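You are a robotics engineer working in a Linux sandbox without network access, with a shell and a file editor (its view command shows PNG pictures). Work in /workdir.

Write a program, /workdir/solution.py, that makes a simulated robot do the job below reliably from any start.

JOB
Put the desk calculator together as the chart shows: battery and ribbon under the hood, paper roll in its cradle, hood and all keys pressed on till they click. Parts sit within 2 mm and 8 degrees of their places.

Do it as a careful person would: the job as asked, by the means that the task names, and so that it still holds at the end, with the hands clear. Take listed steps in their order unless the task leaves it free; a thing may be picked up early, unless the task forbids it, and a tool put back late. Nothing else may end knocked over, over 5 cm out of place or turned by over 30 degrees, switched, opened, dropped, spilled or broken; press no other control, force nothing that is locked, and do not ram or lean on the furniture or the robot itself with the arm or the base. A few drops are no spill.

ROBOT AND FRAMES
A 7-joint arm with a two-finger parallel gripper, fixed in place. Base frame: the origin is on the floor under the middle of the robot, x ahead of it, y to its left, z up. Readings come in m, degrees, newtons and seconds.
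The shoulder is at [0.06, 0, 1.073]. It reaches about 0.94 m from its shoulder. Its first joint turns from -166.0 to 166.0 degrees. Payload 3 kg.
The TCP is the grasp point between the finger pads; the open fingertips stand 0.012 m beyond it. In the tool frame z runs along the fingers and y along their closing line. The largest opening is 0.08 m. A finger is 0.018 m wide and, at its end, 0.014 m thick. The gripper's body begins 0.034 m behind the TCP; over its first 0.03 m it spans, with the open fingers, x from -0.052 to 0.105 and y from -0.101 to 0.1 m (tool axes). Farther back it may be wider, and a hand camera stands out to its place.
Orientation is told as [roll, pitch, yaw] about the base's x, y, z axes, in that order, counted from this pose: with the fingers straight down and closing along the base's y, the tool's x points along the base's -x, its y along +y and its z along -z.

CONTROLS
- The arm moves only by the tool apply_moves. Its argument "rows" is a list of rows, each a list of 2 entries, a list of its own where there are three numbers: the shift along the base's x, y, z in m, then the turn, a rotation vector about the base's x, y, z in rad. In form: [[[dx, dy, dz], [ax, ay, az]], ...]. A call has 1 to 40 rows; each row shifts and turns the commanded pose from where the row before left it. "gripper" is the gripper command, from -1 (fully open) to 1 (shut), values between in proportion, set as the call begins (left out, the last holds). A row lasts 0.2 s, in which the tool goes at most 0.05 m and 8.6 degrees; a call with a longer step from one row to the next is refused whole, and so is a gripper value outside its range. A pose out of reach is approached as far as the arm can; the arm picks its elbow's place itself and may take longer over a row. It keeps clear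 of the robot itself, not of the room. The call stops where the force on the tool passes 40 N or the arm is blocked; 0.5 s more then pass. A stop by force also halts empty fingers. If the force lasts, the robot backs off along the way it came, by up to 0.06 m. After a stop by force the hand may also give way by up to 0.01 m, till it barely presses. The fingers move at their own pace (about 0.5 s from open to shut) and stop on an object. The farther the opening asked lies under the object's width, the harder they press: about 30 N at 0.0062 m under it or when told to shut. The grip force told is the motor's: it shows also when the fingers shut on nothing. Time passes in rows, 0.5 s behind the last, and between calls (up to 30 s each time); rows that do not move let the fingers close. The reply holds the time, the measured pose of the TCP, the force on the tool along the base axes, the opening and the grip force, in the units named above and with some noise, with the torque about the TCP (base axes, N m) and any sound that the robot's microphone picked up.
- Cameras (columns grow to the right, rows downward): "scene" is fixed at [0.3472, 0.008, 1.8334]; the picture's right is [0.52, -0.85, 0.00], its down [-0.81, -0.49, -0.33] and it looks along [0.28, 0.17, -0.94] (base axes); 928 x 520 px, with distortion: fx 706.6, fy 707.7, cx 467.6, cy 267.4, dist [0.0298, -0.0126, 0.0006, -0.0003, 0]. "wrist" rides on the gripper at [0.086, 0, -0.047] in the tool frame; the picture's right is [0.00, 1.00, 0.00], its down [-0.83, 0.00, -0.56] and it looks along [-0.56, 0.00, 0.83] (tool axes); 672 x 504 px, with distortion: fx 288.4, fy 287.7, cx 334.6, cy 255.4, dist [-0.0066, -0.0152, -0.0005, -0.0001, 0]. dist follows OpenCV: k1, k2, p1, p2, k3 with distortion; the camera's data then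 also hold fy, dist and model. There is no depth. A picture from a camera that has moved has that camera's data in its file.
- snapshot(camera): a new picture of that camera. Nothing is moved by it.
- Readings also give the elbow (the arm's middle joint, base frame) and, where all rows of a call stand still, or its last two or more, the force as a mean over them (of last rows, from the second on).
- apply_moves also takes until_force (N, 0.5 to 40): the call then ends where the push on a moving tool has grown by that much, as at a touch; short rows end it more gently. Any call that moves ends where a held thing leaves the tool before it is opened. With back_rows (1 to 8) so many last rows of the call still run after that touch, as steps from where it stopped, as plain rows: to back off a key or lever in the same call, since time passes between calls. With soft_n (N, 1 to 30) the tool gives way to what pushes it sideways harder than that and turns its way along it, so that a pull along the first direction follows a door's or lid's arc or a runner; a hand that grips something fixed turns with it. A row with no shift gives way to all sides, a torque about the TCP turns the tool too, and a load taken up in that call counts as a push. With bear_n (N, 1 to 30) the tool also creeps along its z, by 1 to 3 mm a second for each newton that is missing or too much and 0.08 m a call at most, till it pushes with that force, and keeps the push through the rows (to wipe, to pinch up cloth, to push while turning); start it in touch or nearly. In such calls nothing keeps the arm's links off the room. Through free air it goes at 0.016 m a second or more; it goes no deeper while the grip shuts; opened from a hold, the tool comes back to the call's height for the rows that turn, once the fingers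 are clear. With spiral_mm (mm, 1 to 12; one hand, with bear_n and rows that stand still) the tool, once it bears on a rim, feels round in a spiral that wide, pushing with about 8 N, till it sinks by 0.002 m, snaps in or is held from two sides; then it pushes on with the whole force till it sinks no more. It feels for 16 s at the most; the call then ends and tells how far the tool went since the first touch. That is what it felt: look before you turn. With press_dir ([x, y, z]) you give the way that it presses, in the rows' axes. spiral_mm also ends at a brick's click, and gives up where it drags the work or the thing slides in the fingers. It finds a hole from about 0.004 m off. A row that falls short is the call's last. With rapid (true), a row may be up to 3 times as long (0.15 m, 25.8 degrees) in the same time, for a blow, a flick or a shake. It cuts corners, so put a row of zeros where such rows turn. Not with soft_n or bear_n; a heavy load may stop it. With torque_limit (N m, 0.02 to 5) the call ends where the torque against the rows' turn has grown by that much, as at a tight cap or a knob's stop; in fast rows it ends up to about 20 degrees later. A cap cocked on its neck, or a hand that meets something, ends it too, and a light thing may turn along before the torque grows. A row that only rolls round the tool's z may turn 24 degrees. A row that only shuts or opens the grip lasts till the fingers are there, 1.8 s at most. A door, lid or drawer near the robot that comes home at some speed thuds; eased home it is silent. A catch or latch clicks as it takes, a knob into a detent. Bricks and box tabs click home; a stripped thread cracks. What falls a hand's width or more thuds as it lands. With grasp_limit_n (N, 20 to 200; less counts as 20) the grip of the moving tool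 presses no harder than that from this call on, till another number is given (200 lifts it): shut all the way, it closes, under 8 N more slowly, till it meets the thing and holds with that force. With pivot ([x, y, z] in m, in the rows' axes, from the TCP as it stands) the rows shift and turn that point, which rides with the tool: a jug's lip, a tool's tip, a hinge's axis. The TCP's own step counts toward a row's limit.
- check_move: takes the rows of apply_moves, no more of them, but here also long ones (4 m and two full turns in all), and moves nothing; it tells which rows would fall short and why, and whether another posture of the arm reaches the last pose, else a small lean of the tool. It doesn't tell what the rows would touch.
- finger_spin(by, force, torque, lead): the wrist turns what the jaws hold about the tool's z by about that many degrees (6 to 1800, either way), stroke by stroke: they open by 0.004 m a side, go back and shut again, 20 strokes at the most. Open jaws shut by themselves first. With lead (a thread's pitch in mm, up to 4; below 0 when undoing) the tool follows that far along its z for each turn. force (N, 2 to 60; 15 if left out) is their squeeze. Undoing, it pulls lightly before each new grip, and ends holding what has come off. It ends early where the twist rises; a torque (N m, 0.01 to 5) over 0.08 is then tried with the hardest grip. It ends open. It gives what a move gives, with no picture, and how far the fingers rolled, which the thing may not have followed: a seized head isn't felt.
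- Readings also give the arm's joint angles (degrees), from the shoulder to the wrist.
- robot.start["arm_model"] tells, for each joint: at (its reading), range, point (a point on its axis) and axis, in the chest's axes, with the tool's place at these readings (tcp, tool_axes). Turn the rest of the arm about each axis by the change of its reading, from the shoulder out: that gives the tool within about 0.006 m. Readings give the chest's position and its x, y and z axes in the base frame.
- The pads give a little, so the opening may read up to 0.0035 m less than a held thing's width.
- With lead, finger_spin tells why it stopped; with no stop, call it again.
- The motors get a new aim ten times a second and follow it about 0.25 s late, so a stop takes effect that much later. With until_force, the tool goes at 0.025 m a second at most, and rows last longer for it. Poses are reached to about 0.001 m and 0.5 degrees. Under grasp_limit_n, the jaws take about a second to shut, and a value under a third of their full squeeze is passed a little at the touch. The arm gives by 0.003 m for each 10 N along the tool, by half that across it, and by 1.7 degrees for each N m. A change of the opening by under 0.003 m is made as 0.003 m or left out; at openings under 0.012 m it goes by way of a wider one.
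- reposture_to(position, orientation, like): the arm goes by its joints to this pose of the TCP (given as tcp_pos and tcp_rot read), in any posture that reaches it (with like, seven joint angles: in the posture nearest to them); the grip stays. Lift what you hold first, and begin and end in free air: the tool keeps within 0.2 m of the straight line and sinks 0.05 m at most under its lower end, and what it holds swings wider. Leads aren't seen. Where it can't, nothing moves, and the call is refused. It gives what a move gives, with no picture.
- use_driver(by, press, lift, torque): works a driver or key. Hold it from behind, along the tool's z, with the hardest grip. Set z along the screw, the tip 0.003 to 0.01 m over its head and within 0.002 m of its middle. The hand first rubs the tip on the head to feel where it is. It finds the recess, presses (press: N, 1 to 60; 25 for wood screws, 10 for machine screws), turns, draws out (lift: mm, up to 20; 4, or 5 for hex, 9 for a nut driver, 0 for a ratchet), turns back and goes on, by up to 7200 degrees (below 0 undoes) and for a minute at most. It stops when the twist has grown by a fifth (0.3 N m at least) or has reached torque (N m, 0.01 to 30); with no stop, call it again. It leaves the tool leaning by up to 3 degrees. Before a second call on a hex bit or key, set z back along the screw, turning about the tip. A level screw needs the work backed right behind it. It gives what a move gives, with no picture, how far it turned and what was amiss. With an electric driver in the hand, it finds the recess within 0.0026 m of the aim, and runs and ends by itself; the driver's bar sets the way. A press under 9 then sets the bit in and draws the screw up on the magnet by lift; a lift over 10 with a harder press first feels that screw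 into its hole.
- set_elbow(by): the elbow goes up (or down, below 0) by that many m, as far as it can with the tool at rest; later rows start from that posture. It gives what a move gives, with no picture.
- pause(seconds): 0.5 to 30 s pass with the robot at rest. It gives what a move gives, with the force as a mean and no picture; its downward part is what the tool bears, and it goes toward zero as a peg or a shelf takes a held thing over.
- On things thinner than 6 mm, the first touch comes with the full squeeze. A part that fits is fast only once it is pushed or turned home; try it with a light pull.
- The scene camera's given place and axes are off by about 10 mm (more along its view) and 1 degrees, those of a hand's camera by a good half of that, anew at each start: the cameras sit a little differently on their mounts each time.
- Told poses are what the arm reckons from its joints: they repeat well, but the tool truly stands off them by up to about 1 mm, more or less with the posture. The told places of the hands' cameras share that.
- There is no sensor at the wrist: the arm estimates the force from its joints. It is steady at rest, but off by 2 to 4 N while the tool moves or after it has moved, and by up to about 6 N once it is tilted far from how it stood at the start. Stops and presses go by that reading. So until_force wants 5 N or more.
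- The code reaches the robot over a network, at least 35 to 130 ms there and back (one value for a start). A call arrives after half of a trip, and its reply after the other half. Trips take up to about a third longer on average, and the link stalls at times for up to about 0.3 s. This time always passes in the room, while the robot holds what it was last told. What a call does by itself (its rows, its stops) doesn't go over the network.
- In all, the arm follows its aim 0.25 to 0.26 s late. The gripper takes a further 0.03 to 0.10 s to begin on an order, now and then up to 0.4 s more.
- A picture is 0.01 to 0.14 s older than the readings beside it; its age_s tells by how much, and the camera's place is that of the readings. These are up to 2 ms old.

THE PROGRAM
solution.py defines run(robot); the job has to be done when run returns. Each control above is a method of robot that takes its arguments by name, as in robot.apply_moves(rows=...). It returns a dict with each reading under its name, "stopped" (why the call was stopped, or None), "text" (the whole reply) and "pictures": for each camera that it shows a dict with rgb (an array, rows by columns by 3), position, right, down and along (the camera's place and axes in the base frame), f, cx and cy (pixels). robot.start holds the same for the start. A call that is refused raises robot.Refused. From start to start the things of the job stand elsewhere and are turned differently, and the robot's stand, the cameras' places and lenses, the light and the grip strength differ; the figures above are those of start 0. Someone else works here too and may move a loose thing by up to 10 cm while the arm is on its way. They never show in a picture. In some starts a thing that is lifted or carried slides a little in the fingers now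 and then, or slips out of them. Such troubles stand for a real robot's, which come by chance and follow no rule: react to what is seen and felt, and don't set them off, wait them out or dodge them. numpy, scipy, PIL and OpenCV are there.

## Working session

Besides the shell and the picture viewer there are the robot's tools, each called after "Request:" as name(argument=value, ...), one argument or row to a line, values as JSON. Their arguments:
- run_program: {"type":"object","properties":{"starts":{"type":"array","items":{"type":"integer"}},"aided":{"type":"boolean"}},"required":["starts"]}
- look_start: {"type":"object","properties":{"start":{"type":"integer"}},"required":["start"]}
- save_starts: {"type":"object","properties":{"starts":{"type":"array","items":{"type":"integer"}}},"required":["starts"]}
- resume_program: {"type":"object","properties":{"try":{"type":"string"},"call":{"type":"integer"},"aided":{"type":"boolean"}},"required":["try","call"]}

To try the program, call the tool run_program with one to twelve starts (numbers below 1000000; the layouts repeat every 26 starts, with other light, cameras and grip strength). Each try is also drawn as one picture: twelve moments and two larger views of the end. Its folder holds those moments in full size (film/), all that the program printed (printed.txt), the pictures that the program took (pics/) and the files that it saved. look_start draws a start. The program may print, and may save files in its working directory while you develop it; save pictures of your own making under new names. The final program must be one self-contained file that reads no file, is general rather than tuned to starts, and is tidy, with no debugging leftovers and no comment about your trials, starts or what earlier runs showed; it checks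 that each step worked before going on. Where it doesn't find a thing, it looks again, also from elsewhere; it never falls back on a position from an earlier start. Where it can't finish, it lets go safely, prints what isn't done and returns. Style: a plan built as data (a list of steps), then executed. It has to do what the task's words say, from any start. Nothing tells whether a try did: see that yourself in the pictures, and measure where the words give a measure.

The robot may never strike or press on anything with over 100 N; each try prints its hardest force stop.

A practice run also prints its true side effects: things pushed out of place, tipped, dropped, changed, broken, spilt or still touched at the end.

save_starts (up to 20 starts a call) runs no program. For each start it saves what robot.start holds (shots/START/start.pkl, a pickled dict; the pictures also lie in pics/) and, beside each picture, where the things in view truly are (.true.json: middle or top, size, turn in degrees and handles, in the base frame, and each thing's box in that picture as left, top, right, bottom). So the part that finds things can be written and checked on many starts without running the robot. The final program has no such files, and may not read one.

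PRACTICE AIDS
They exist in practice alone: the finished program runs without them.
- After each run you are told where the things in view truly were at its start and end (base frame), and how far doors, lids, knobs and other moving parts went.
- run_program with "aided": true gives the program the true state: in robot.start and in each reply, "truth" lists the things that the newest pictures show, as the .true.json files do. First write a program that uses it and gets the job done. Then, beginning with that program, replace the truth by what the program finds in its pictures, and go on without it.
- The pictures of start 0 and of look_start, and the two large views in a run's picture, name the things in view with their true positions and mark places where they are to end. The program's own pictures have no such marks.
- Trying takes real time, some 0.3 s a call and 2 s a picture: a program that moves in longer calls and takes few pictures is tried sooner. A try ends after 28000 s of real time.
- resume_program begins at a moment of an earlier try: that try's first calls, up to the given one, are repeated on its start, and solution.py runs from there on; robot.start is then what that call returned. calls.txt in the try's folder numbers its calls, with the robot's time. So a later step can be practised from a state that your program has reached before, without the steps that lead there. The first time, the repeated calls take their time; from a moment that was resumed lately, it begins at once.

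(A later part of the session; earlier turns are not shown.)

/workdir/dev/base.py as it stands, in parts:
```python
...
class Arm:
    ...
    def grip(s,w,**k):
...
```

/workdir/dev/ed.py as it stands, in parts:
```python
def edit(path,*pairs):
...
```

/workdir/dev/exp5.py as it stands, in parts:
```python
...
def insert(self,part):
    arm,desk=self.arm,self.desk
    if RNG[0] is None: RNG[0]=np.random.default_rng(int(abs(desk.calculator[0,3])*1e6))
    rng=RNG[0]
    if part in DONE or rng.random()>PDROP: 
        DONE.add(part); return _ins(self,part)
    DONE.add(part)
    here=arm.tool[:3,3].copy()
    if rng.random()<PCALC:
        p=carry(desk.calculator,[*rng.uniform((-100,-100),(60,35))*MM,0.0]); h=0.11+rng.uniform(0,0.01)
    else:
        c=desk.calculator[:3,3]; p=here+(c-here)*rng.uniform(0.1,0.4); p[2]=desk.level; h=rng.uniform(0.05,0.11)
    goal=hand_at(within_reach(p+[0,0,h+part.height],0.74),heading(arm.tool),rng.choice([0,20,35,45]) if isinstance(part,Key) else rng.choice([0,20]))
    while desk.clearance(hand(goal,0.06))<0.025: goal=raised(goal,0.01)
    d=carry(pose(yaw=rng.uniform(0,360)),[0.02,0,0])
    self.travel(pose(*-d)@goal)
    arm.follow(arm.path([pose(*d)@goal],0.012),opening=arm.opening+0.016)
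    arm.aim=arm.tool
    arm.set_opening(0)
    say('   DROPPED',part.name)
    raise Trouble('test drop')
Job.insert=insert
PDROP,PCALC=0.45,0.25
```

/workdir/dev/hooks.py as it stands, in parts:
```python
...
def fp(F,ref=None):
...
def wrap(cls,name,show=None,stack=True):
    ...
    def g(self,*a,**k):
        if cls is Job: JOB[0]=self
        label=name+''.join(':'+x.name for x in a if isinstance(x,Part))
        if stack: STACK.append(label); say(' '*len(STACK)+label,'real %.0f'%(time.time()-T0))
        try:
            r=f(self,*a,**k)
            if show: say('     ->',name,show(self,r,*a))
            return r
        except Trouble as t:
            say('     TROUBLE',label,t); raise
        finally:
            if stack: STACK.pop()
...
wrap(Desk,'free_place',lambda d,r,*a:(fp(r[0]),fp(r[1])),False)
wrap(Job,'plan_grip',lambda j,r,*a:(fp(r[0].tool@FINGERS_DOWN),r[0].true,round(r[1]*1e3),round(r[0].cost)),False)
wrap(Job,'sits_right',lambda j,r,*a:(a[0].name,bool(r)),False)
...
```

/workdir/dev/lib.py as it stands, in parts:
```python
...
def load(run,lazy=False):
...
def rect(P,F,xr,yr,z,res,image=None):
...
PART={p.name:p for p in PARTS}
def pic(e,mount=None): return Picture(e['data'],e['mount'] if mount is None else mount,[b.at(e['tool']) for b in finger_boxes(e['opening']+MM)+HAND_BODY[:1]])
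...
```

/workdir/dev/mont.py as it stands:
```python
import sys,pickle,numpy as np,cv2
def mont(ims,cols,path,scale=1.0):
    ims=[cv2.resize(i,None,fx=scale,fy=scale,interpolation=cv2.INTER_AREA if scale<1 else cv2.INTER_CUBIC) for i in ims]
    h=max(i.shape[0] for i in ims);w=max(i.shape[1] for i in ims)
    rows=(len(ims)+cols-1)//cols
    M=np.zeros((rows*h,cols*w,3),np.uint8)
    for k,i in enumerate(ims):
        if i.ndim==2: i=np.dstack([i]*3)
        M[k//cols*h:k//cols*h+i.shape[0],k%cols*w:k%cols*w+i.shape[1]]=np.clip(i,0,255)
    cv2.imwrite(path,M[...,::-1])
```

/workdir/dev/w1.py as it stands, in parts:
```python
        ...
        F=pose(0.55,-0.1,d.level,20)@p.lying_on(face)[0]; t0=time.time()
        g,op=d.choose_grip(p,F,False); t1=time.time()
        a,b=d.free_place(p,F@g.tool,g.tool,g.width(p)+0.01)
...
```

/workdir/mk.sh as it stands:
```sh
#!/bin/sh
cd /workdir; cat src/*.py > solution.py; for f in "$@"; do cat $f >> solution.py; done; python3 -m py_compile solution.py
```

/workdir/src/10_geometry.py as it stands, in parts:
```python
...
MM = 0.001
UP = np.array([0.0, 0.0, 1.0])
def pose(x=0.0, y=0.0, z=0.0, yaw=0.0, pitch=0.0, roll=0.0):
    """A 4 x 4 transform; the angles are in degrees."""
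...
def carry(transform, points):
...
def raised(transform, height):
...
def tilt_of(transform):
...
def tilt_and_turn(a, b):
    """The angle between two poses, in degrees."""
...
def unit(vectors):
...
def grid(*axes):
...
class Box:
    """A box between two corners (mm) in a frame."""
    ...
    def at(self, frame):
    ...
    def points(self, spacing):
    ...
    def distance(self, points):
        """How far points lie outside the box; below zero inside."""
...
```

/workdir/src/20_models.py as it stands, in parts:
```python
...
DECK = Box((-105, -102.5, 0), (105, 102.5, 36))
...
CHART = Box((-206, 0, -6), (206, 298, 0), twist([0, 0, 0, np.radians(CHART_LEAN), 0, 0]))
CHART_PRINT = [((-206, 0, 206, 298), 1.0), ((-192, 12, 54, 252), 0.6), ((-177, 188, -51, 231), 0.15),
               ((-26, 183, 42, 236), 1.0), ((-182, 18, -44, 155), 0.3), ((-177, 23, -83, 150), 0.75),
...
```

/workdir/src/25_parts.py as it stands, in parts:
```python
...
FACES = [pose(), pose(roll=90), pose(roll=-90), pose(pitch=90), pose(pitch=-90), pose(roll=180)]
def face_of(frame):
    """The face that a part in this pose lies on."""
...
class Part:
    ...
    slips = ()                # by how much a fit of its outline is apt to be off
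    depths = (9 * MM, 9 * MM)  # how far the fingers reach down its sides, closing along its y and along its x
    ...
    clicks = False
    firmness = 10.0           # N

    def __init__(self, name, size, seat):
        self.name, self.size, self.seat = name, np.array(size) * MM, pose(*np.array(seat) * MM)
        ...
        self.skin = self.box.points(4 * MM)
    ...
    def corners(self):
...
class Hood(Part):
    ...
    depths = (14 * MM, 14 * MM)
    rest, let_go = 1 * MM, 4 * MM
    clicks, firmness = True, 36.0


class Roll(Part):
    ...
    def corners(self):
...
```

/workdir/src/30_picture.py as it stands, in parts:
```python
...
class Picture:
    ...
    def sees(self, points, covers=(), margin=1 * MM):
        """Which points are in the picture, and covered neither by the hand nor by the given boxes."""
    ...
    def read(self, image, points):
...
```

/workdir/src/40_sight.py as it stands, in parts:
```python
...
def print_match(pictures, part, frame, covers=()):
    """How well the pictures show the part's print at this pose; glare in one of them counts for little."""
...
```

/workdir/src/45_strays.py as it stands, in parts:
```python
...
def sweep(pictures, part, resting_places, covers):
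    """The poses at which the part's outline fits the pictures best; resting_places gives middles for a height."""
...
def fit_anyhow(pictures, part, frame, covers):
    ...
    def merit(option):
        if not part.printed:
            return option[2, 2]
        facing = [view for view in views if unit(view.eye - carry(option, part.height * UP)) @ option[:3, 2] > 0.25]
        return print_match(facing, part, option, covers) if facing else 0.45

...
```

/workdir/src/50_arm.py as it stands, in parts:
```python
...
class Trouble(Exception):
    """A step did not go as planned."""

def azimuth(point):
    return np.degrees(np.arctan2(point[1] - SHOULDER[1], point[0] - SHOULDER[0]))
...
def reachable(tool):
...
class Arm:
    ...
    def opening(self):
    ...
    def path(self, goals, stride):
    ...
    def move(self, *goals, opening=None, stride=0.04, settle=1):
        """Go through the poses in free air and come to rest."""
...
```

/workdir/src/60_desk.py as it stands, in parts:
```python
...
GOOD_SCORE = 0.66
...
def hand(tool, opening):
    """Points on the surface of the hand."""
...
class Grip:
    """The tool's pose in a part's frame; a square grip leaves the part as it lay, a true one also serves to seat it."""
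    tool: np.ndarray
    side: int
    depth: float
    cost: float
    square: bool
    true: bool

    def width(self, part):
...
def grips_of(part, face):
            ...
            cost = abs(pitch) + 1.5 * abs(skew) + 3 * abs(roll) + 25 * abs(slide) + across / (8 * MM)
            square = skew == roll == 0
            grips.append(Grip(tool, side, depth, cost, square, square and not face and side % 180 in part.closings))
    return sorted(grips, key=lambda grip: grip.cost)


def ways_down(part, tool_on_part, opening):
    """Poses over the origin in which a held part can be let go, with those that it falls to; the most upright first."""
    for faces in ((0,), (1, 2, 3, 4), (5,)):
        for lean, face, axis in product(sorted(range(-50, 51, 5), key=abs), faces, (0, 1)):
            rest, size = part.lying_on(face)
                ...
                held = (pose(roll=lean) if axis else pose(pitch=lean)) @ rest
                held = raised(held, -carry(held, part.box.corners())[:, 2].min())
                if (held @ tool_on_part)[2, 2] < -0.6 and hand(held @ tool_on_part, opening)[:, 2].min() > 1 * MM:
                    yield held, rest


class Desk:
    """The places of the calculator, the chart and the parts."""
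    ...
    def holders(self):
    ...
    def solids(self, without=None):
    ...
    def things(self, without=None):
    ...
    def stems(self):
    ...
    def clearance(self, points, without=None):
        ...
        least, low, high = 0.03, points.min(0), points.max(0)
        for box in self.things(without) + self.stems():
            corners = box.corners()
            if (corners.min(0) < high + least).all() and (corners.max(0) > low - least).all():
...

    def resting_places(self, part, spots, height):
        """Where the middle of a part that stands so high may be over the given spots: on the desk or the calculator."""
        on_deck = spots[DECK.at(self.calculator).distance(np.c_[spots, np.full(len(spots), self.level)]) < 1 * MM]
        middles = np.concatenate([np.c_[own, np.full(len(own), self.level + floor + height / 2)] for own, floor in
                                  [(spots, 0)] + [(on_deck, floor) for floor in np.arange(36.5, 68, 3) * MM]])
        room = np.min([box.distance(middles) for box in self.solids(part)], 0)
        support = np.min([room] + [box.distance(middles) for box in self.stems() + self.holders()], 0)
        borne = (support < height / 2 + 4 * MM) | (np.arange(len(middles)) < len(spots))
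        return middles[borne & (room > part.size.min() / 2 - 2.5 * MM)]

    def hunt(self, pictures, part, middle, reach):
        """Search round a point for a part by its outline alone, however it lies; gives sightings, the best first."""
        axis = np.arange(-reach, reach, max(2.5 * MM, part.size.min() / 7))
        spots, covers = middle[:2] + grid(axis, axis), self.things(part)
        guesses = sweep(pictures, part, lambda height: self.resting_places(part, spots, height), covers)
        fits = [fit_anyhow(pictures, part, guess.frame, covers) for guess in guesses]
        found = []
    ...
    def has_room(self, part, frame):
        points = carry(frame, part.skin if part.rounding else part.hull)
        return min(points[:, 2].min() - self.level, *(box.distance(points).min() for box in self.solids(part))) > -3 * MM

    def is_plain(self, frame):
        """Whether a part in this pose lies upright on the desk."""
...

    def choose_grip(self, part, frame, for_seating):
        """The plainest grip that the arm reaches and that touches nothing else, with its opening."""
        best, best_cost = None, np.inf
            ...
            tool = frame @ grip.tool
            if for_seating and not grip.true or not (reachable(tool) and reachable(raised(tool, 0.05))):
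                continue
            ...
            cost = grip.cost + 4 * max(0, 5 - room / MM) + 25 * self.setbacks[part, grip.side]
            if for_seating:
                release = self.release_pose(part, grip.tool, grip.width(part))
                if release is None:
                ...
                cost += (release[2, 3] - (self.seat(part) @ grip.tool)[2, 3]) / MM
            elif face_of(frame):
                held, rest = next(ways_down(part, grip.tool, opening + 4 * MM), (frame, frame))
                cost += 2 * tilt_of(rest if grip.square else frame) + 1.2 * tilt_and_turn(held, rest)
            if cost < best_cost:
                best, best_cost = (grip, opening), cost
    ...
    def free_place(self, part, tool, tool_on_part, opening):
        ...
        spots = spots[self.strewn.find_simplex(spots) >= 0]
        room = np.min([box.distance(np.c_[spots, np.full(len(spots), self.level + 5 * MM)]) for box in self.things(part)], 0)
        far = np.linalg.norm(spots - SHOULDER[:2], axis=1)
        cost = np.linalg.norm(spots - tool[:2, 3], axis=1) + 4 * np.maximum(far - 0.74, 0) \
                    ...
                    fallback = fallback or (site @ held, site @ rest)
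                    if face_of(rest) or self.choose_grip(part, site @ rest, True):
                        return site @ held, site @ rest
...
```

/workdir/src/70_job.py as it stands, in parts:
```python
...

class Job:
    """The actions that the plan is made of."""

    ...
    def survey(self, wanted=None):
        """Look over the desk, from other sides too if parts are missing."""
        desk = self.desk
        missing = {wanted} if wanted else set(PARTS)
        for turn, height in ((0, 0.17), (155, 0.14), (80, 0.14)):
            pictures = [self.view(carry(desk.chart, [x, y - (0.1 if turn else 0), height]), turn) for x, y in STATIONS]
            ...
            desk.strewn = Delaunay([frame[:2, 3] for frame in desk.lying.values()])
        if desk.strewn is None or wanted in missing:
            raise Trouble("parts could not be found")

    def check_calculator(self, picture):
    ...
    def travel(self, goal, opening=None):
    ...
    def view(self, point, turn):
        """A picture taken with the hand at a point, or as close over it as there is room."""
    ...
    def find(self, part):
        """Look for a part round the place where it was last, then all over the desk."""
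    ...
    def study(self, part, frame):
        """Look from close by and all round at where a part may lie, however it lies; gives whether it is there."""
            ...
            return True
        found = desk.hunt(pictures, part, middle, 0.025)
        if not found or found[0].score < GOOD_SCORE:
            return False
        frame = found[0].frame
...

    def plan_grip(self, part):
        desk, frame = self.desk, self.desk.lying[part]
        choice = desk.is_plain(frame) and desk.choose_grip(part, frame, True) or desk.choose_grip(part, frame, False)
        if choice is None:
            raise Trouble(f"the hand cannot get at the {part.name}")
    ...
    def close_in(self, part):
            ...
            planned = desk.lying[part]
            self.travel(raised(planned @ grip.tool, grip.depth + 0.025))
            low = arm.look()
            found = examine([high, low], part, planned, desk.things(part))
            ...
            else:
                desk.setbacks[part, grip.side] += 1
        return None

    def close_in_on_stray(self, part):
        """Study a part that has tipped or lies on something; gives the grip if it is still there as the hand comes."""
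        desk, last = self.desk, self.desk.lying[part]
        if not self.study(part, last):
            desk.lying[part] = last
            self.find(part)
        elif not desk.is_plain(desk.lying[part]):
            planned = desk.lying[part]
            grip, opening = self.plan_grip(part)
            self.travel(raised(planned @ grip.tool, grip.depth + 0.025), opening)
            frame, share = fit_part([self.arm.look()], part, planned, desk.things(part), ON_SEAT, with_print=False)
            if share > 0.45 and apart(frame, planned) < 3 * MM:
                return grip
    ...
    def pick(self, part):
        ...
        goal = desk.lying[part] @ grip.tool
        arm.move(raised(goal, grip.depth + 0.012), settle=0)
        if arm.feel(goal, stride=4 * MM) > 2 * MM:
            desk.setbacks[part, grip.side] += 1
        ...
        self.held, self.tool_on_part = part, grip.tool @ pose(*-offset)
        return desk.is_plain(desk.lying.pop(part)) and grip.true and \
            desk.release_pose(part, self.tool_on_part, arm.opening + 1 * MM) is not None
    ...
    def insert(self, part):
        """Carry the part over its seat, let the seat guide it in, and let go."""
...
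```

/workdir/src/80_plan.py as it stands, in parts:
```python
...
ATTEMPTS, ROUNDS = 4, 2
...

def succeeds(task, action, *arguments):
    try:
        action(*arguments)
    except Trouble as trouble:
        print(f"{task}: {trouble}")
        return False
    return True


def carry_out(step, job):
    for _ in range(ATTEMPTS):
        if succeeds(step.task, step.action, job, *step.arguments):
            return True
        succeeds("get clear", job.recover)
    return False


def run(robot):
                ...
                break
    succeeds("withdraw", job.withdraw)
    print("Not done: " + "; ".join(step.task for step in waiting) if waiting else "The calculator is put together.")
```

```bash
cd /workdir; cat > dev/w2.py <<'E'
exec(open('dev/lib.py').read())
import re
ims=[]
for run,lim in (('018_start19',99),('018_start20',3)):
    D=load(run,True); L=open(f'runs/{run}/dev.txt').read().split('\n'); n=0
    for i,l in enumerate(L):
        if '-> study (True' in l and 'hunt' in L[i-1] and n<lim:
            n+=1
            j=i
            while 'look' not in L[j]: j-=1
            k=int(L[j].split()[-1]); E=D['log'][k-3:k+1]; part=PART[E[0]['tag'].split(':')[-1]]
            v=[float(x) for x in re.findall(r"-?[\d.]+",l.split("'")[3])]; F=pose(*np.array(v[:3])*MM,v[5],v[4],v[3])
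            P=[pic(e) for e in E]; out=[]; row=[]
            for flip in (pose(),part.middle@pose(roll=180)@inv(part.middle)):
                G=F@flip; best=[]
                facing=[p for p in P if unit(p.eye-carry(G,part.height*UP))@G[:3,2]>0.25]
                for t in (0,90,180,270):
                    H=G@pose(yaw=t); best.append(print_match(facing,part,H) if facing else -1)
                out.append('%d:%.2f'%(len(facing),max(best)))
                p=max(P,key=lambda p:unit(p.eye-carry(G,part.height*UP))@G[:3,2])
                row.append(np.clip(rect(p,G,(-12,12),(-12,12),part.height/MM,0.2),0,255).astype(np.uint8))
            print(run,k,part.name,'tilt %.0f'%tilt_of(F),out); ims.append(np.vstack(row))
mont(ims,len(ims),'/tmp/a.png',1)
E
python3 dev/w2.py
```

```text
018_start19 59 1 tilt 91 ['1:0.15', '1:0.44']
018_start19 63 1 tilt 91 ['1:0.33', '1:0.42']
018_start19 73 1 tilt 178 ['0:-1.00', '4:0.17']
018_start19 77 1 tilt 178 ['0:-1.00', '4:0.16']
018_start19 82 1 tilt 91 ['1:0.79', '1:0.20']
018_start19 121 ST tilt 90 ['1:0.66', '1:0.34']
018_start19 125 ST tilt 90 ['1:0.64', '1:0.31']
018_start19 166 5 tilt 89 ['1:0.68', '1:0.16']
018_start19 170 5 tilt 89 ['1:0.68', '1:0.24']
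018_start20 60 1 tilt 91 ['1:0.83', '1:0.18']
018_start20 64 1 tilt 91 ['1:0.87', '1:0.15']
018_start20 69 1 tilt 91 ['1:0.88', '1:0.13']
```

View /tmp/a.png

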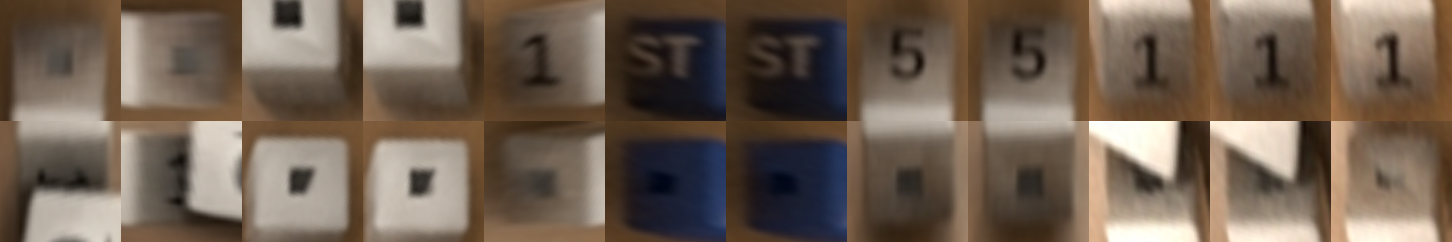

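```bash
cd /workdir; cat > /tmp/e.py <<'E'
import sys; sys.path.insert(0,'dev')
from ed import edit
edit('src/20_models.py',
('''CHART_PRINT =''','''CHART_BERTH = Box((-212, 0, -6), (212, 304, 6), CHART.frame)
CHART_PRINT ='''))
edit('src/25_parts.py',
('''    firmness = 10.0           # N
''','''    firmness = 10.0           # N
    plainness = 0.66          # the share of its outline that shows in any surroundings
'''),
('''    rest, let_go = 1 * MM, 4 * MM
    clicks, firmness = True, 36.0
''','''    rest, let_go = 1 * MM, 4 * MM
    clicks, firmness, plainness = True, 36.0, 0.53
'''))
edit('src/45_strays.py',
('''        facing = [view for view in views if unit(view.eye - carry(option, part.height * UP)) @ option[:3, 2] > 0.25]
''','''        face = carry(option, part.face)
        facing = [view for view in views
                  if unit(view.eye - face.mean(0)) @ option[:3, 2] > 0.25 and view.sees(face, covers).mean() > 0.7]
'''))
edit('src/50_arm.py',
('''def azimuth(point):''','''class Missing(Trouble):
    """A part is nowhere to be seen."""


def azimuth(point):'''))
edit('src/60_desk.py',
('''    """The tool's pose in a part's frame; a square grip leaves the part as it lay, a true one also serves to seat it."""
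    tool: np.ndarray
    side: int
    depth: float
    cost: float
    square: bool
    true: bool
''','''    """The tool's pose in a part's frame; a square grip leaves the part as it lay.

    Any grip serves to "move" the part, some also to "tip" it towards upright or to "seat" it.
    """
    tool: np.ndarray
    side: int
    depth: float
    cost: float
    square: bool
    purpose: str = "move"
'''),
('''            square = skew == roll == 0
            grips.append(Grip(tool, side, depth, cost, square, square and not face and side % 180 in part.closings))
    return sorted(grips, key=lambda grip: grip.cost)


def ways_down(part, tool_on_part, opening):
    """Poses over the origin in which a held part can be let go, with those that it falls to; the most upright first."""
    for faces in ((0,), (1, 2, 3, 4), (5,)):
''','''            grip = Grip(tool, side, depth, cost, skew == roll == 0)
            if grip.square and face:
                held, rest = next(ways_down(part, tool, across + 12 * MM), (lying, lying))
                if tilt_of(rest) < tilt_of(lying) - 45:
                    grip.purpose, grip.cost = "tip", cost + 1.2 * tilt_and_turn(held, rest)
            elif grip.square and side % 180 in part.closings:
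                grip.purpose = "seat"
            grips.append(grip)
    return sorted(grips, key=lambda grip: grip.cost)


@lru_cache(maxsize=None)
def attitudes(part):
    """Poses over the origin in which a part can be let go, each with the one that it falls to; the most upright first."""
    found = []
    for faces in ((0,), (1, 2, 3, 4), (5,)):
'''),
('''                held = raised(held, -carry(held, part.box.corners())[:, 2].min())
                if (held @ tool_on_part)[2, 2] < -0.6 and hand(held @ tool_on_part, opening)[:, 2].min() > 1 * MM:
                    yield held, rest
''','''                found.append((raised(held, -carry(held, part.box.corners())[:, 2].min()), rest))
    return found


def ways_down(part, tool_on_part, opening):
    """The attitudes of a held part in which the opened hand stays over the desk."""
    return ((held, rest) for held, rest in attitudes(part)
            if (held @ tool_on_part)[2, 2] < -0.6 and hand(held @ tool_on_part, opening)[:, 2].min() > 1 * MM)


def nearest(boxes, points):
    return np.min([box.distance(points) for box in boxes], 0)
'''),
('''        for box in self.things(without) + self.stems():
''','''        for box in self.things(without) + self.stems() + [CHART_BERTH.at(self.chart)]:
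'''),
('''    def resting_places(self, part, spots, height):
        """Where the middle of a part that stands so high may be over the given spots: on the desk or the calculator."""
        on_deck = spots[DECK.at(self.calculator).distance(np.c_[spots, np.full(len(spots), self.level)]) < 1 * MM]
        middles = np.concatenate([np.c_[own, np.full(len(own), self.level + floor + height / 2)] for own, floor in
                                  [(spots, 0)] + [(on_deck, floor) for floor in np.arange(36.5, 68, 3) * MM]])
        room = np.min([box.distance(middles) for box in self.solids(part)], 0)
        support = np.min([room] + [box.distance(middles) for box in self.stems() + self.holders()], 0)
        borne = (support < height / 2 + 4 * MM) | (np.arange(len(middles)) < len(spots))
        return middles[borne & (room > part.size.min() / 2 - 2.5 * MM)]

    def hunt(self, pictures, part, middle, reach):
''','''    def resting_places(self, part, spots, height, slack):
        """Where the middle of a part that stands so high may be: on the desk, or within slack of what can bear it."""
        covered = spots[nearest(self.solids(part), spots) < slack]
        middles = np.concatenate([spots] + [covered + UP * floor for floor in np.arange(3.5, 68, 3) * MM]) + UP * height / 2
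        room = nearest(self.solids(part), middles)
        support = np.min([room, nearest(self.stems() + self.holders(), middles)], 0)
        borne = (support < height / 2 + slack) | (np.arange(len(middles)) < len(spots))
        return middles[borne & (room > part.size.min() / 2 - 2.5 * MM)]

    def hunt(self, pictures, part, middle, reach, slack=4 * MM):
'''),
('''        spots, covers = middle[:2] + grid(axis, axis), self.things(part)
        guesses = sweep(pictures, part, lambda height: self.resting_places(part, spots, height), covers)
''','''        spots, covers = grid(middle[0] + axis, middle[1] + axis, [self.level]), self.things(part)
        guesses = sweep(pictures, part, lambda height: self.resting_places(part, spots, height, slack), covers)
'''),
('''        return min(points[:, 2].min() - self.level, *(box.distance(points).min() for box in self.solids(part))) > -3 * MM
''','''        return min(points[:, 2].min() - self.level, nearest(self.solids(part), points).min()) > -3 * MM
'''),
('''    def choose_grip(self, part, frame, for_seating):
        """The plainest grip that the arm reaches and that touches nothing else, with its opening."""''',
'''    def choose_grip(self, part, frame, purpose):
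        """The plainest grip for a purpose that the arm reaches and that touches nothing else, with its opening."""'''),
('''            if for_seating and not grip.true or not (reachable(tool) and reachable(raised(tool, 0.05))):''',
'''            if purpose not in ("move", grip.purpose) or not (reachable(tool) and reachable(raised(tool, 0.05))):'''),
('''            if for_seating:
''','''            if purpose == "seat":
'''),
('''            elif face_of(frame):
                held, rest = next(ways_down(part, grip.tool, opening + 4 * MM), (frame, frame))
                cost += 2 * tilt_of(rest if grip.square else frame) + 1.2 * tilt_and_turn(held, rest)
''',''),
('''        room = np.min([box.distance(np.c_[spots, np.full(len(spots), self.level + 5 * MM)]) for box in self.things(part)], 0)
''','''        room = nearest(self.things(part), np.c_[spots, np.full(len(spots), self.level + 5 * MM)])
'''),
('''                    if face_of(rest) or self.choose_grip(part, site @ rest, True):''',
'''                    if self.choose_grip(part, site @ rest, "tip" if face_of(rest) else "seat"):'''))
edit('src/70_job.py',
('''        if desk.strewn is None or wanted in missing:
            raise Trouble("parts could not be found")
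''','''        if desk.strewn is None:
            raise Trouble("the parts could not be found")
        if wanted in missing:
            raise Missing(f"the {wanted.name} could not be found")
'''),
('''        found = desk.hunt(pictures, part, middle, 0.025)
        if not found or found[0].score < GOOD_SCORE:
''','''        found = desk.hunt(pictures, part, middle, 0.025, slack=np.inf)
        if not found or found[0].score < part.plainness:
'''),
('''    def plan_grip(self, part):
        desk, frame = self.desk, self.desk.lying[part]
        choice = desk.is_plain(frame) and desk.choose_grip(part, frame, True) or desk.choose_grip(part, frame, False)
''','''    def look_closer(self, part):
        """Study the part where it is thought to lie, and look for it if it is not there; gives whether it was."""
        last = self.desk.lying[part]
        there = self.study(part, last)
        if not there:
            self.desk.lying[part] = last
            self.find(part)
        return there

    def plan_grip(self, part):
        desk, frame = self.desk, self.desk.lying[part]
        purpose = "seat" if desk.is_plain(frame) else "tip" if face_of(frame) else "move"
        choice = desk.choose_grip(part, frame, purpose) or desk.choose_grip(part, frame, "move")
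'''),
('''                desk.setbacks[part, grip.side] += 1
        return None

    def close_in_on_stray''','''                desk.setbacks[part, grip.side] += 1
                self.look_closer(part)
        return None

    def close_in_on_stray'''),
('''        desk, last = self.desk, self.desk.lying[part]
        if not self.study(part, last):
            desk.lying[part] = last
            self.find(part)
        elif not desk.is_plain(desk.lying[part]):
''','''        desk = self.desk
        if self.look_closer(part) and not desk.is_plain(desk.lying[part]):
'''),
('''            self.travel(raised(planned @ grip.tool, grip.depth + 0.025), opening)
            frame, share''','''            self.travel(backed_off(planned, grip, 0.025), opening)
            frame, share'''),
('''            self.travel(raised(planned @ grip.tool, grip.depth + 0.025))
''','''            self.travel(backed_off(planned, grip, 0.025))
'''),
('''            if share > 0.45 and''','''            if share > 0.7 * part.plainness and'''),
('''        arm.move(raised(goal, grip.depth + 0.012), settle=0)
''','''        arm.move(backed_off(desk.lying[part], grip, 0.012), settle=0)
'''),
('''and grip.true and''','''and grip.purpose == "seat" and'''),
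('''class Job:
''','''def backed_off(frame, grip, gap):
    """The tool's pose with the fingertips so far over the upper face of a part that is to be gripped."""
    return frame @ pose(*FACES[face_of(frame)][2, :3] * (grip.depth + gap)) @ grip.tool


class Job:
'''))
edit('src/80_plan.py',
('''def succeeds(task, action, *arguments):
    try:
        action(*arguments)
    except Trouble as trouble:
        print(f"{task}: {trouble}")
        return False
    return True


def carry_out(step, job):
    for _ in range(ATTEMPTS):
        if succeeds(step.task, step.action, job, *step.arguments):
            return True
        succeeds("get clear", job.recover)
    return False
''','''def attempt(task, action, *arguments):
    """Run an action; gives the trouble that it met, if any."""
    try:
        action(*arguments)
    except Trouble as trouble:
        print(f"{task}: {trouble}")
        return trouble
    return None


def carry_out(step, job):
    for _ in range(ATTEMPTS):
        trouble = attempt(step.task, step.action, job, *step.arguments)
        if trouble is None:
            return True
        if isinstance(attempt("get clear", job.recover) or trouble, Missing):
            break
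    return False
'''),
('''    succeeds("withdraw", job.withdraw)''','''    attempt("withdraw", job.withdraw)'''))
edit('dev/hooks.py',('r[0].true','r[0].purpose'),
('''        label=name+''','''        if time.time()-T0>CAP: raise KeyError('time cap')
        label=name+'''),
('LOG=[];','import warnings; warnings.simplefilter("ignore")\nCAP=2000\nLOG=[];'))
E
python3 /tmp/e.py && ./mk.sh dev/hooks.py; sed -i 's/d.choose_grip(p,F,False)/d.choose_grip(p,F,"tip") or d.choose_grip(p,F,"move")/' dev/w1.py; python3 dev/w1.py 2>&1 | cut -c1-200
cat > dev/w3.py <<'E'
exec(open('dev/lib.py').read())
def desk_of(D,e,without):
    d=Desk(); d.calculator,d.chart=e['calc'],D['chart']; d.seated=[PART[n] for n in e['seated']]; d.lying={PART[n]:f for n,f in e['lying'].items() if n!=without}; return d
for run,idx,n,mid,reach,slack in (('018_start22',[25,26,27,28],'ribbon',(0.723,0.101),0.025,np.inf),('018_start22',[25,26,27,28],'ribbon',(0.723,0.101),0.17,0.004),('018_start21',[36,37,38,39],'hood',(0.388,0.361),0.025,np.inf),('018_start19',[56,57,58,59],'1',(0.415,0.41),0.025,np.inf)):
    D=load(run,True); E=[D['log'][i] for i in idx]; d=desk_of(D,E[0],n); t0=time.time()
    print(run,'%s'%[('%.2f'%s.score,fp(s.frame)) for s in d.hunt([pic(e) for e in E],PART[n],mid,reach,slack)[:2]],'%.0fs'%(time.time()-t0),'0' in E[0]['lying'])
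E
python3 dev/w3.py 2>&1 | cut -c1-220
```

```text
[0.14296594 0.64463128]
7 1 0.3s 0.2s cost 51 hand [551.13 -103.09 801.82 | 0.0 -25.0 110.0] w19 -> tilt 20 rest 0 [389.71 568.94 797.35 | -0.0 45.0 110.0]
7 3 0.2s 0.0s cost 71 hand [555.18 -98.12 800.26 | -0.0 45.0 20.0] w19 -> tilt 20 rest 0 [387.06 559.53 798.90 | 0.0 -25.0 20.0]
7 5 0.3s 0.0s cost 51 hand [546.49 -101.28 799.19 | 0.0 -25.0 20.0] w19 -> tilt 110 rest 90 [398.71 563.78 799.03 | 0.0 45.0 20.0]
0 1 0.3s 0.2s cost 55 hand [551.13 -103.09 801.82 | 0.0 -25.0 110.0] w47 -> tilt 20 rest 0 [389.71 568.94 797.35 | -0.0 45.0 110.0]
0 3 0.2s 0.0s cost 66 hand [550.65 -99.76 822.90 | 0.0 10.0 20.0] w19 -> tilt 45 rest 0 [384.76 558.70 815.89 | 0.0 -35.0 20.0]
0 5 0.3s 0.0s cost 55 hand [551.28 -103.51 799.19 | 0.0 -25.0 110.0] w47 -> tilt 110 rest 90 [390.14 567.77 799.03 | -0.0 45.0 110.0]
battery 1 0.3s 0.2s cost 46 hand [550.58 -101.59 820.59 | 0.0 -25.0 110.0] w26 -> tilt 15 rest 0 [387.43 575.22 800.98 | -0.0 50.0 110.0]
battery 3 0.2s 0.0s cost 74 hand [551.95 -99.29 806.41 | 0.0 20.0 20.0] w45 -> tilt 40 rest 0 [389.76 560.52 805.52 | 0.0 -30.0 20.0]
battery 5 0.3s 0.0s cost 49 hand [546.83 -101.15 801.36 | 0.0 -25.0 20.0] w45 -> tilt 105 rest 90 [399.76 560.20 801.73 | 0.0 50.0 -10.0]
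roll 3 0.2s 0.2s cost 61 hand [551.59 -99.42 832.89 | 0.0 25.0 20.0] w45 -> tilt 25 rest 0 [381.49 557.51 824.42 | -0.0 -40.0 20.0]
hood 1 0.3s 0.1s cost 47 hand [550.78 -102.16 889.84 | -0.0 -35.0 110.0] w51 -> tilt 5 rest 0 [353.46 594.18 805.40 | -0.0 50.0 140.0]
hood 3 0.1s 5.0s cost 3 hand [550.00 -100.00 826.96 | 0.0 0.0 110.0] w27 -> tilt 90 rest 90 [392.43 561.49 826.96 | 0.0 0.0 110.0]
hood 5 0.1s 0.2s cost 71 hand [538.91 -69.53 805.54 | 0.0 40.0 110.0] w51 -> tilt 90 rest 90 [396.51 550.28 869.84 | 0.0 -50.0 110.0]
018_start22 [('0.83', '[723.47 99.22 793.77 | -0.2 0.7 -107.6]'), ('0.19', '[754.74 98.05 828.77 | 142.6 -82.7 -158.5]')] 5s True
018_start22 [('0.80', '[723.43 99.27 793.68 | -0.6 0.8 -107.6]'), ('0.58', '[880.43 258.21 805.92 | 178.6 9.9 45.0]')] 6s True
018_start21 [('0.59', '[387.80 361.90 817.89 | 0.2 5.7 -42.5]'), ('0.39', '[375.87 344.49 820.22 | 1.1 -1.4 -43.1]')] 3s True
018_start19 [('0.91', '[418.71 410.09 790.17 | -89.4 -0.4 43.2]'), ('0.27', '[428.41 419.39 804.74 | 82.1 -4.2 34.6]')] 4s True
```

```bash
cd /workdir; sed -i 's/PDROP,PCALC=0.45,0.25/PDROP,PCALC=0.3,0.4/; s/p\[2\]=desk.level; h=/p[2]=desk.level; q=carry(inv(desk.chart),p); q[1]=np.clip(q[1],-0.2,-0.1); p=carry(desk.chart,q); h=/' dev/exp5.py; ./mk.sh dev/hooks.py dev/exp5.py
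```

```text
(no output)
```

Request:
run_program(
  starts=[23,24,25,16,17,0],
  aided=true,
)

```text
start 23: the program ran to its end; ended at 1378 s after 588 calls; force stops 0; side effects: dc hood on the floor; picture: runs/019_start23/film.png
truly, at the start (base frame, m): desk calculator middle [0.31, 0.56, 0.813], turned 0.0 degrees; block battery middle [0.61, 0.438, 0.789], turned 61.0 degrees; ribbon cassette middle [0.501, 0.635, 0.789], turned -75.0 degrees; calculator paper roll middle [0.01, 0.636, 0.802], turned -169.0 degrees; seven keycap middle [0.046, 0.559, 0.787], turned -157.0 degrees; eight keycap middle [0.677, 0.651, 0.787], turned 0.0 degrees; nine keycap middle [-0.038, 0.568, 0.787], turned -33.0 degrees; clear keycap middle [0.004, 0.582, 0.787], turned 180.0 degrees; four keycap middle [0.773, 0.5, 0.787], turned -177.0 degrees; five keycap middle [0.177, 0.447, 0.787], turned -14.0 degrees; six keycap middle [0.523, 0.496, 0.787], turned -129.0 degrees; subtotal keycap middle [0.454, 0.581, 0.787], turned -143.0 degrees; one keycap middle [0.122, 0.66, 0.787], turned 155.0 degrees; two keycap middle [0.729, 0.594, 0.787], turned 54.0 degrees; three keycap middle [0.161, 0.601, 0.787], turned 151.0 degrees; add keycap middle [0.034, 0.502, 0.787], turned 120.0 degrees
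truly, at the end (base frame, m): desk calculator middle [0.31, 0.56, 0.813], turned 0.0 degrees; block battery middle [0.377, 0.494, 0.825], turned 0.0 degrees; ribbon cassette middle [0.375, 0.546, 0.825], turned 0.0 degrees; calculator paper roll middle [0.01, 0.636, 0.802], turned -169.0 degrees; seven keycap middle [0.046, 0.559, 0.787], turned -157.0 degrees; nine keycap middle [-0.038, 0.568, 0.787], turned -33.0 degrees; clear keycap middle [0.004, 0.582, 0.787], turned 180.0 degrees; four keycap middle [0.773, 0.5, 0.787], turned -177.0 degrees; five keycap middle [0.177, 0.447, 0.787], turned -14.0 degrees; six keycap middle [0.523, 0.496, 0.787], turned -129.0 degrees; subtotal keycap middle [0.454, 0.581, 0.787], turned -143.0 degrees; one keycap middle [0.122, 0.66, 0.787], turned 155.0 degrees; two keycap middle [0.729, 0.594, 0.787], turned 54.0 degrees; three keycap middle [0.161, 0.601, 0.787], turned 151.0 degrees; add keycap middle [0.034, 0.502, 0.787], turned 120.0 degrees; zero keycap middle [0.686, 0.452, 0.787], turned -53.0 degrees
fit the battery: test drop
fit the hood: test drop
fit the hood: the hood could not be found
fit the hood: the hood could not be found
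Not done: fit the hood; fit the roll; fit the 1; fit the 2; fit the 0; fit the ADD; fit the 00; fit the C; fit the 9; fit the ST; fit the 7; fit the 8; fit the 4; fit the 6; fit the 3; fit the 5; look the calculator over
seated 2 real 1978

start 24: the program ran to its end; ended at 1319 s after 620 calls; force stops 0; side effects: none; picture: runs/019_start24/film.png
truly, at the start (base frame, m): desk calculator middle [0.403, 0.46, 0.813], turned -45.0 degrees; block battery middle [0.493, 0.242, 0.789], turned 118.0 degrees; ribbon cassette middle [0.667, 0.321, 0.789], turned -44.0 degrees; calculator paper roll middle [0.113, 0.685, 0.802], turned -15.0 degrees; seven keycap middle [0.325, 0.656, 0.787], turned -19.0 degrees; eight keycap middle [0.424, 0.284, 0.787], turned 13.0 degrees; nine keycap middle [0.257, 0.606, 0.787], turned 45.0 degrees; clear keycap middle [0.211, 0.644, 0.787], turned 170.0 degrees; four keycap middle [0.715, 0.252, 0.787], turned 52.0 degrees; five keycap middle [0.276, 0.53, 0.787], turned -56.0 degrees; six keycap middle [0.558, 0.35, 0.787], turned 56.0 degrees; subtotal keycap middle [0.51, 0.183, 0.787], turned 100.0 degrees; one keycap middle [0.274, 0.723, 0.787], turned 162.0 degrees; two keycap middle [0.531, 0.385, 0.787], turned -20.0 degrees; three keycap middle [0.239, 0.492, 0.787], turned 94.0 degrees; add keycap middle [0.193, 0.731, 0.787], turned -1.0 degrees
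truly, at the end (base frame, m): desk calculator middle [0.403, 0.455, 0.813], turned -43.0 degrees; block battery middle [0.406, 0.362, 0.825], turned -43.0 degrees; ribbon cassette middle [0.442, 0.4, 0.825], turned -43.0 degrees; calculator paper roll middle [0.496, 0.458, 0.842], turned 137.0 degrees; seven keycap middle [0.346, 0.512, 0.828], turned -43.0 degrees; eight keycap middle [0.367, 0.493, 0.828], turned -43.0 degrees; nine keycap middle [0.387, 0.474, 0.828], turned -43.0 degrees; clear keycap middle [0.408, 0.455, 0.828], turned -43.0 degrees; four keycap middle [0.349, 0.433, 0.828], turned -44.0 degrees; five keycap middle [0.276, 0.53, 0.787], turned -56.0 degrees; six keycap middle [0.357, 0.459, 0.828], turned 42.0 degrees; subtotal keycap middle [0.389, 0.434, 0.828], turned -43.0 degrees; one keycap middle [0.308, 0.471, 0.828], turned -43.0 degrees; two keycap middle [0.329, 0.452, 0.828], turned -43.0 degrees; three keycap middle [0.239, 0.492, 0.787], turned 94.0 degrees; add keycap middle [0.36, 0.403, 0.828], turned -44.0 degrees
fit the ribbon: test drop
fit the hood: test drop
fit the ADD: test drop
fit the 00: a move was stopped: stopped in row 4: the held thing left the tool; the commanded pose is now the measured one
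fit the 4: test drop
fit the 4: the fingers missed the 4
fit the 4: the hand cannot get at the 4
fit the 4: the hand cannot get at the 4
fit the 6: test drop
art, sighting.frame) for sighting in sightings if sighting.score > 0.4)
  File "solution.py", line 1390, in <genexpr>
    return any(self.study(part, sighting.frame) for sighting in sightings if sighting.score > 0.4)
               ~~~~~~~~~~^^^^^^^^^^^^^^^^^^^^^^
  File "solution.py", line 1742, in g
    r=f(self,*a,**k)
  File "solution.py", line 1400, in study
    found = desk.hunt(pictures, part, middle, 0.025, slack=np.inf)
  File "solution.py", line 1738, in g
    if time.time()-T0>CAP: raise KeyError('time cap')
                           ^^^^^^^^^^^^^^^^^^^^^^^^^^
KeyError: 'time cap'

seated 14 real 2001

start 25: the program ran to its end; ended at 1357 s after 687 calls; force stops 0; side effects: none; picture: runs/019_start25/film.png
truly, at the start (base frame, m): desk calculator middle [0.26, 0.61, 0.813], turned 0.0 degrees; block battery middle [0.531, 0.539, 0.789], turned 14.0 degrees; ribbon cassette middle [0.584, 0.71, 0.789], turned -147.0 degrees; calculator paper roll middle [-0.108, 0.598, 0.802], turned 28.0 degrees; seven keycap middle [0.063, 0.622, 0.787], turned -56.0 degrees; eight keycap middle [0.72, 0.594, 0.787], turned -31.0 degrees; nine keycap middle [0.004, 0.693, 0.787], turned -158.0 degrees; clear keycap middle [0.059, 0.54, 0.787], turned -146.0 degrees; four keycap middle [0.45, 0.562, 0.787], turned 115.0 degrees; five keycap middle [0.107, 0.571, 0.787], turned 169.0 degrees; six keycap middle [0.117, 0.652, 0.787], turned 173.0 degrees; subtotal keycap middle [0.481, 0.605, 0.787], turned 174.0 degrees; one keycap middle [0.438, 0.619, 0.787], turned 151.0 degrees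; two keycap middle [0.398, 0.569, 0.787], turned 66.0 degrees; three keycap middle [-0.066, 0.684, 0.787], turned 16.0 degrees; add keycap middle [-0.089, 0.517, 0.787], turned 46.0 degrees
truly, at the end (base frame, m): desk calculator middle [0.243, 0.635, 0.813], turned 0.0 degrees; block battery middle [0.309, 0.57, 0.825], turned 0.0 degrees; ribbon cassette middle [0.309, 0.622, 0.825], turned 0.0 degrees; calculator paper roll middle [0.309, 0.701, 0.842], turned 0.0 degrees; seven keycap middle [0.163, 0.638, 0.828], turned 0.0 degrees; eight keycap middle [0.191, 0.638, 0.828], turned 0.0 degrees; nine keycap middle [0.219, 0.638, 0.828], turned 0.0 degrees; clear keycap middle [0.247, 0.638, 0.828], turned 0.0 degrees; four keycap middle [0.163, 0.609, 0.829], turned 0.0 degrees; five keycap middle [0.107, 0.571, 0.787], turned 169.0 degrees; six keycap middle [0.117, 0.652, 0.787], turned 173.0 degrees; subtotal keycap middle [0.247, 0.61, 0.828], turned 0.0 degrees; one keycap middle [0.163, 0.582, 0.828], turned 0.0 degrees; two keycap middle [0.191, 0.582, 0.828], turned 0.0 degrees; three keycap middle [-0.066, 0.684, 0.787], turned 16.0 degrees; add keycap middle [0.247, 0.568, 0.828], turned 0.0 degrees
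measure how the hand's camera sits: the views of the calculator do not agree
fit the battery: test drop
fit the ribbon: the fingers met something beside the ribbon
fit the ribbon: the ribbon does not go in
fit the roll: the roll slid in the fingers
fit the ADD: test drop
fit the 00: test drop
fit the C: test drop
fit the 7: test drop
^^^^^^^^^
  File "solution.py", line 1676, in carry_out
    trouble = attempt(step.task, step.action, job, *step.arguments)
  File "solution.py", line 1667, in attempt
    action(*arguments)
    ~~~~~~^^^^^^^^^^^^
  File "solution.py", line 1742, in g
    r=f(self,*a,**k)
  File "solution.py", line 1607, in install
    if part.firmness and not (self.press(part) or self.press(part)):
                              ~~~~~~~~~~^^^^^^
  File "solution.py", line 1738, in g
    if time.time()-T0>CAP: raise KeyError('time cap')
                           ^^^^^^^^^^^^^^^^^^^^^^^^^^
KeyError: 'time cap'

seated 14 real 2015

start 16: the program ran to its end; ended at 1049 s after 386 calls; force stops 0; side effects: none; picture: runs/019_start16/film.png
truly, at the start (base frame, m): desk calculator middle [0.544, 0.318, 0.813], turned -45.0 degrees; block battery middle [0.734, 0.239, 0.789], turned 59.0 degrees; ribbon cassette middle [0.832, -0.047, 0.789], turned 141.0 degrees; calculator paper roll middle [0.325, 0.574, 0.802], turned -110.0 degrees; seven keycap middle [0.263, 0.446, 0.787], turned -41.0 degrees; eight keycap middle [0.594, 0.136, 0.787], turned -113.0 degrees; nine keycap middle [0.353, 0.641, 0.787], turned 95.0 degrees; clear keycap middle [0.394, 0.548, 0.787], turned 63.0 degrees; four keycap middle [0.769, 0.101, 0.787], turned 25.0 degrees; five keycap middle [0.467, 0.521, 0.787], turned 138.0 degrees; six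 keycap middle [0.643, 0.092, 0.787], turned 147.0 degrees; subtotal keycap middle [0.722, 0.096, 0.787], turned 139.0 degrees; one keycap middle [0.381, 0.476, 0.787], turned -52.0 degrees; two keycap middle [0.777, 0.156, 0.787], turned 25.0 degrees; three keycap middle [0.391, 0.416, 0.787], turned 22.0 degrees; add keycap middle [0.441, 0.454, 0.787], turned -155.0 degrees
truly, at the end (base frame, m): desk calculator middle [0.544, 0.318, 0.813], turned -45.0 degrees; block battery middle [0.485, 0.282, 0.834], turned 21.0 degrees; ribbon cassette middle [0.832, -0.047, 0.789], turned 141.0 degrees; calculator paper roll middle [0.325, 0.574, 0.802], turned -110.0 degrees; seven keycap middle [0.263, 0.446, 0.787], turned -41.0 degrees; eight keycap middle [0.594, 0.136, 0.787], turned -113.0 degrees; nine keycap middle [0.353, 0.641, 0.787], turned 95.0 degrees; clear keycap middle [0.394, 0.548, 0.787], turned 63.0 degrees; four keycap middle [0.769, 0.101, 0.787], turned 25.0 degrees; five keycap middle [0.467, 0.521, 0.787], turned 138.0 degrees; six keycap middle [0.643, 0.092, 0.787], turned 147.0 degrees; subtotal keycap middle [0.722, 0.096, 0.787], turned 139.0 degrees; one keycap middle [0.381, 0.476, 0.787], turned -52.0 degrees; two keycap middle [0.777, 0.156, 0.787], turned 25.0 degrees; three keycap middle [0.391, 0.416, 0.787], turned 22.0 degrees; add keycap middle [0.441, 0.454, 0.787], turned -155.0 degrees
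fit the battery: test drop
get clear: the battery could not be found
fit the battery: the battery could not be found
Not done: fit the battery; fit the ribbon; fit the hood; fit the roll; fit the 1; fit the 2; fit the 0; fit the ADD; fit the 00; fit the C; fit the 9; fit the ST; fit the 7; fit the 8; fit the 4; fit the 6; fit the 3; fit the 5; look the calculator over
seated 0 real 1646

start 17: the program ran to its end; ended at 1087 s after 473 calls; force stops 0; side effects: none; picture: runs/019_start17/film.png
truly, at the start (base frame, m): desk calculator middle [0.544, 0.389, 0.813], turned -45.0 degrees; block battery middle [0.642, 0.221, 0.789], turned -11.0 degrees; ribbon cassette middle [0.744, 0.183, 0.789], turned 59.0 degrees; calculator paper roll middle [0.282, 0.647, 0.802], turned -78.0 degrees; seven keycap middle [0.396, 0.576, 0.787], turned 74.0 degrees; eight keycap middle [0.866, 0.194, 0.787], turned 34.0 degrees; nine keycap middle [0.51, 0.545, 0.787], turned 129.0 degrees; clear keycap middle [0.371, 0.629, 0.787], turned -75.0 degrees; four keycap middle [0.448, 0.304, 0.787], turned 155.0 degrees; five keycap middle [0.462, 0.601, 0.787], turned 84.0 degrees; six keycap middle [0.825, 0.236, 0.787], turned 152.0 degrees; subtotal keycap middle [0.621, 0.152, 0.787], turned -95.0 degrees; one keycap middle [0.31, 0.566, 0.787], turned 21.0 degrees; two keycap middle [0.729, 0.122, 0.787], turned -42.0 degrees; three keycap middle [0.224, 0.575, 0.787], turned -37.0 degrees; add keycap middle [0.341, 0.52, 0.787], turned 17.0 degrees
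truly, at the end (base frame, m): desk calculator middle [0.544, 0.389, 0.813], turned -45.0 degrees; block battery middle [0.545, 0.297, 0.825], turned -44.0 degrees; ribbon cassette middle [0.581, 0.333, 0.825], turned -45.0 degrees; calculator paper roll middle [0.282, 0.647, 0.802], turned -78.0 degrees; seven keycap middle [0.396, 0.576, 0.787], turned 74.0 degrees; eight keycap middle [0.866, 0.194, 0.787], turned 34.0 degrees; nine keycap middle [0.51, 0.545, 0.787], turned 129.0 degrees; clear keycap middle [0.371, 0.629, 0.787], turned -75.0 degrees; four keycap middle [0.448, 0.304, 0.787], turned 155.0 degrees; five keycap middle [0.462, 0.601, 0.787], turned 84.0 degrees; six keycap middle [0.825, 0.236, 0.787], turned 152.0 degrees; subtotal keycap middle [0.621, 0.152, 0.787], turned -95.0 degrees; one keycap middle [0.31, 0.566, 0.787], turned 21.0 degrees; two keycap middle [0.729, 0.122, 0.787], turned -42.0 degrees; three keycap middle [0.224, 0.575, 0.787], turned -37.0 degrees; add keycap middle [0.338, 0.523, 0.787], turned 17.0 degrees
fit the ribbon: test drop
fit the hood: test drop
fit the hood: the arm fell short of a pose
get clear: the arm fell short of a pose
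fit the hood: the hood could not be found
fit the hood: the arm fell short of a pose
get clear: the arm fell short of a pose
fit the hood: the hood could not be found
Not done: fit the hood; fit the roll; fit the 1; fit the 2; fit the 0; fit the ADD; fit the 00; fit the C; fit the 9; fit the ST; fit the 7; fit the 8; fit the 4; fit the 6; fit the 3; fit the 5; look the calculator over
seated 2 real 1899

start 0: the program ran to its end; ended at 1375 s after 638 calls; force stops 0; side effects: dc nine on the floor; dc subtotal on the floor; picture: runs/019_start0/film.png
truly, at the start (base frame, m): desk calculator middle [0.615, 0.247, 0.813], turned -45.0 degrees; block battery middle [0.913, -0.118, 0.789], turned 123.0 degrees; ribbon cassette middle [0.733, 0.138, 0.789], turned -75.0 degrees; calculator paper roll middle [0.365, 0.435, 0.802], turned -60.0 degrees; seven keycap middle [0.417, 0.492, 0.787], turned -141.0 degrees; eight keycap middle [0.742, 0.042, 0.787], turned 135.0 degrees; nine keycap middle [0.414, 0.363, 0.787], turned -60.0 degrees; clear keycap middle [0.492, 0.323, 0.787], turned 44.0 degrees; four keycap middle [0.952, -0.039, 0.787], turned 132.0 degrees; five keycap middle [0.412, 0.302, 0.787], turned -52.0 degrees; six keycap middle [0.8, 0.159, 0.787], turned 169.0 degrees; subtotal keycap middle [0.588, 0.092, 0.787], turned -8.0 degrees; one keycap middle [0.436, 0.534, 0.787], turned 5.0 degrees; two keycap middle [0.937, 0.015, 0.787], turned -134.0 degrees; three keycap middle [0.501, 0.404, 0.787], turned -5.0 degrees; add keycap middle [0.52, 0.447, 0.787], turned -146.0 degrees
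truly, at the end (base frame, m): desk calculator middle [0.645, 0.251, 0.813], turned -47.0 degrees; block battery middle [0.642, 0.159, 0.825], turned -47.0 degrees; ribbon cassette middle [0.681, 0.194, 0.825], turned -47.0 degrees; calculator paper roll middle [0.739, 0.247, 0.842], turned 133.0 degrees; seven keycap middle [0.417, 0.492, 0.787], turned -141.0 degrees; eight keycap middle [0.742, 0.042, 0.787], turned 135.0 degrees; clear keycap middle [0.65, 0.25, 0.828], turned -49.0 degrees; four keycap middle [0.952, -0.039, 0.787], turned 132.0 degrees; five keycap middle [0.412, 0.302, 0.787], turned -52.0 degrees; six keycap middle [0.8, 0.159, 0.787], turned 169.0 degrees; one keycap middle [0.552, 0.274, 0.828], turned -47.0 degrees; two keycap middle [0.571, 0.254, 0.828], turned -46.0 degrees; three keycap middle [0.49, 0.413, 0.787], turned -18.0 degrees; add keycap middle [0.599, 0.203, 0.828], turned -47.0 degrees; zero keycap middle [0.541, 0.245, 0.828], turned -47.0 degrees; double zero keycap middle [0.57, 0.214, 0.828], turned -47.0 degrees
measure how the hand's camera sits: the views of the calculator do not agree
fit the battery: test drop
fit the hood: test drop
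fit the hood: the hood could not be made out
fit the 1: test drop
fit the 1: the arm fell short of a pose
get clear: the arm fell short of a pose
fit the 1: a change of posture was refused: it found no way there; nothing moved
fit the C: test drop
fit the 9: test drop
eturn any(self.study(part, sighting.frame) for sighting in sightings if sighting.score > 0.4)
               ~~~~~~~~~~^^^^^^^^^^^^^^^^^^^^^^
  File "solution.py", line 1742, in g
    r=f(self,*a,**k)
  File "solution.py", line 1398, in study
    if part in desk.notice(pictures, part):
               ~~~~~~~~~~~^^^^^^^^^^^^^^^^
  File "solution.py", line 1764, in notice
    try: return _n(self,p,*a)
                ~~^^^^^^^^^^^
  File "solution.py", line 1738, in g
    if time.time()-T0>CAP: raise KeyError('time cap')
                           ^^^^^^^^^^^^^^^^^^^^^^^^^^
KeyError: 'time cap'

seated 10 real 2003
```

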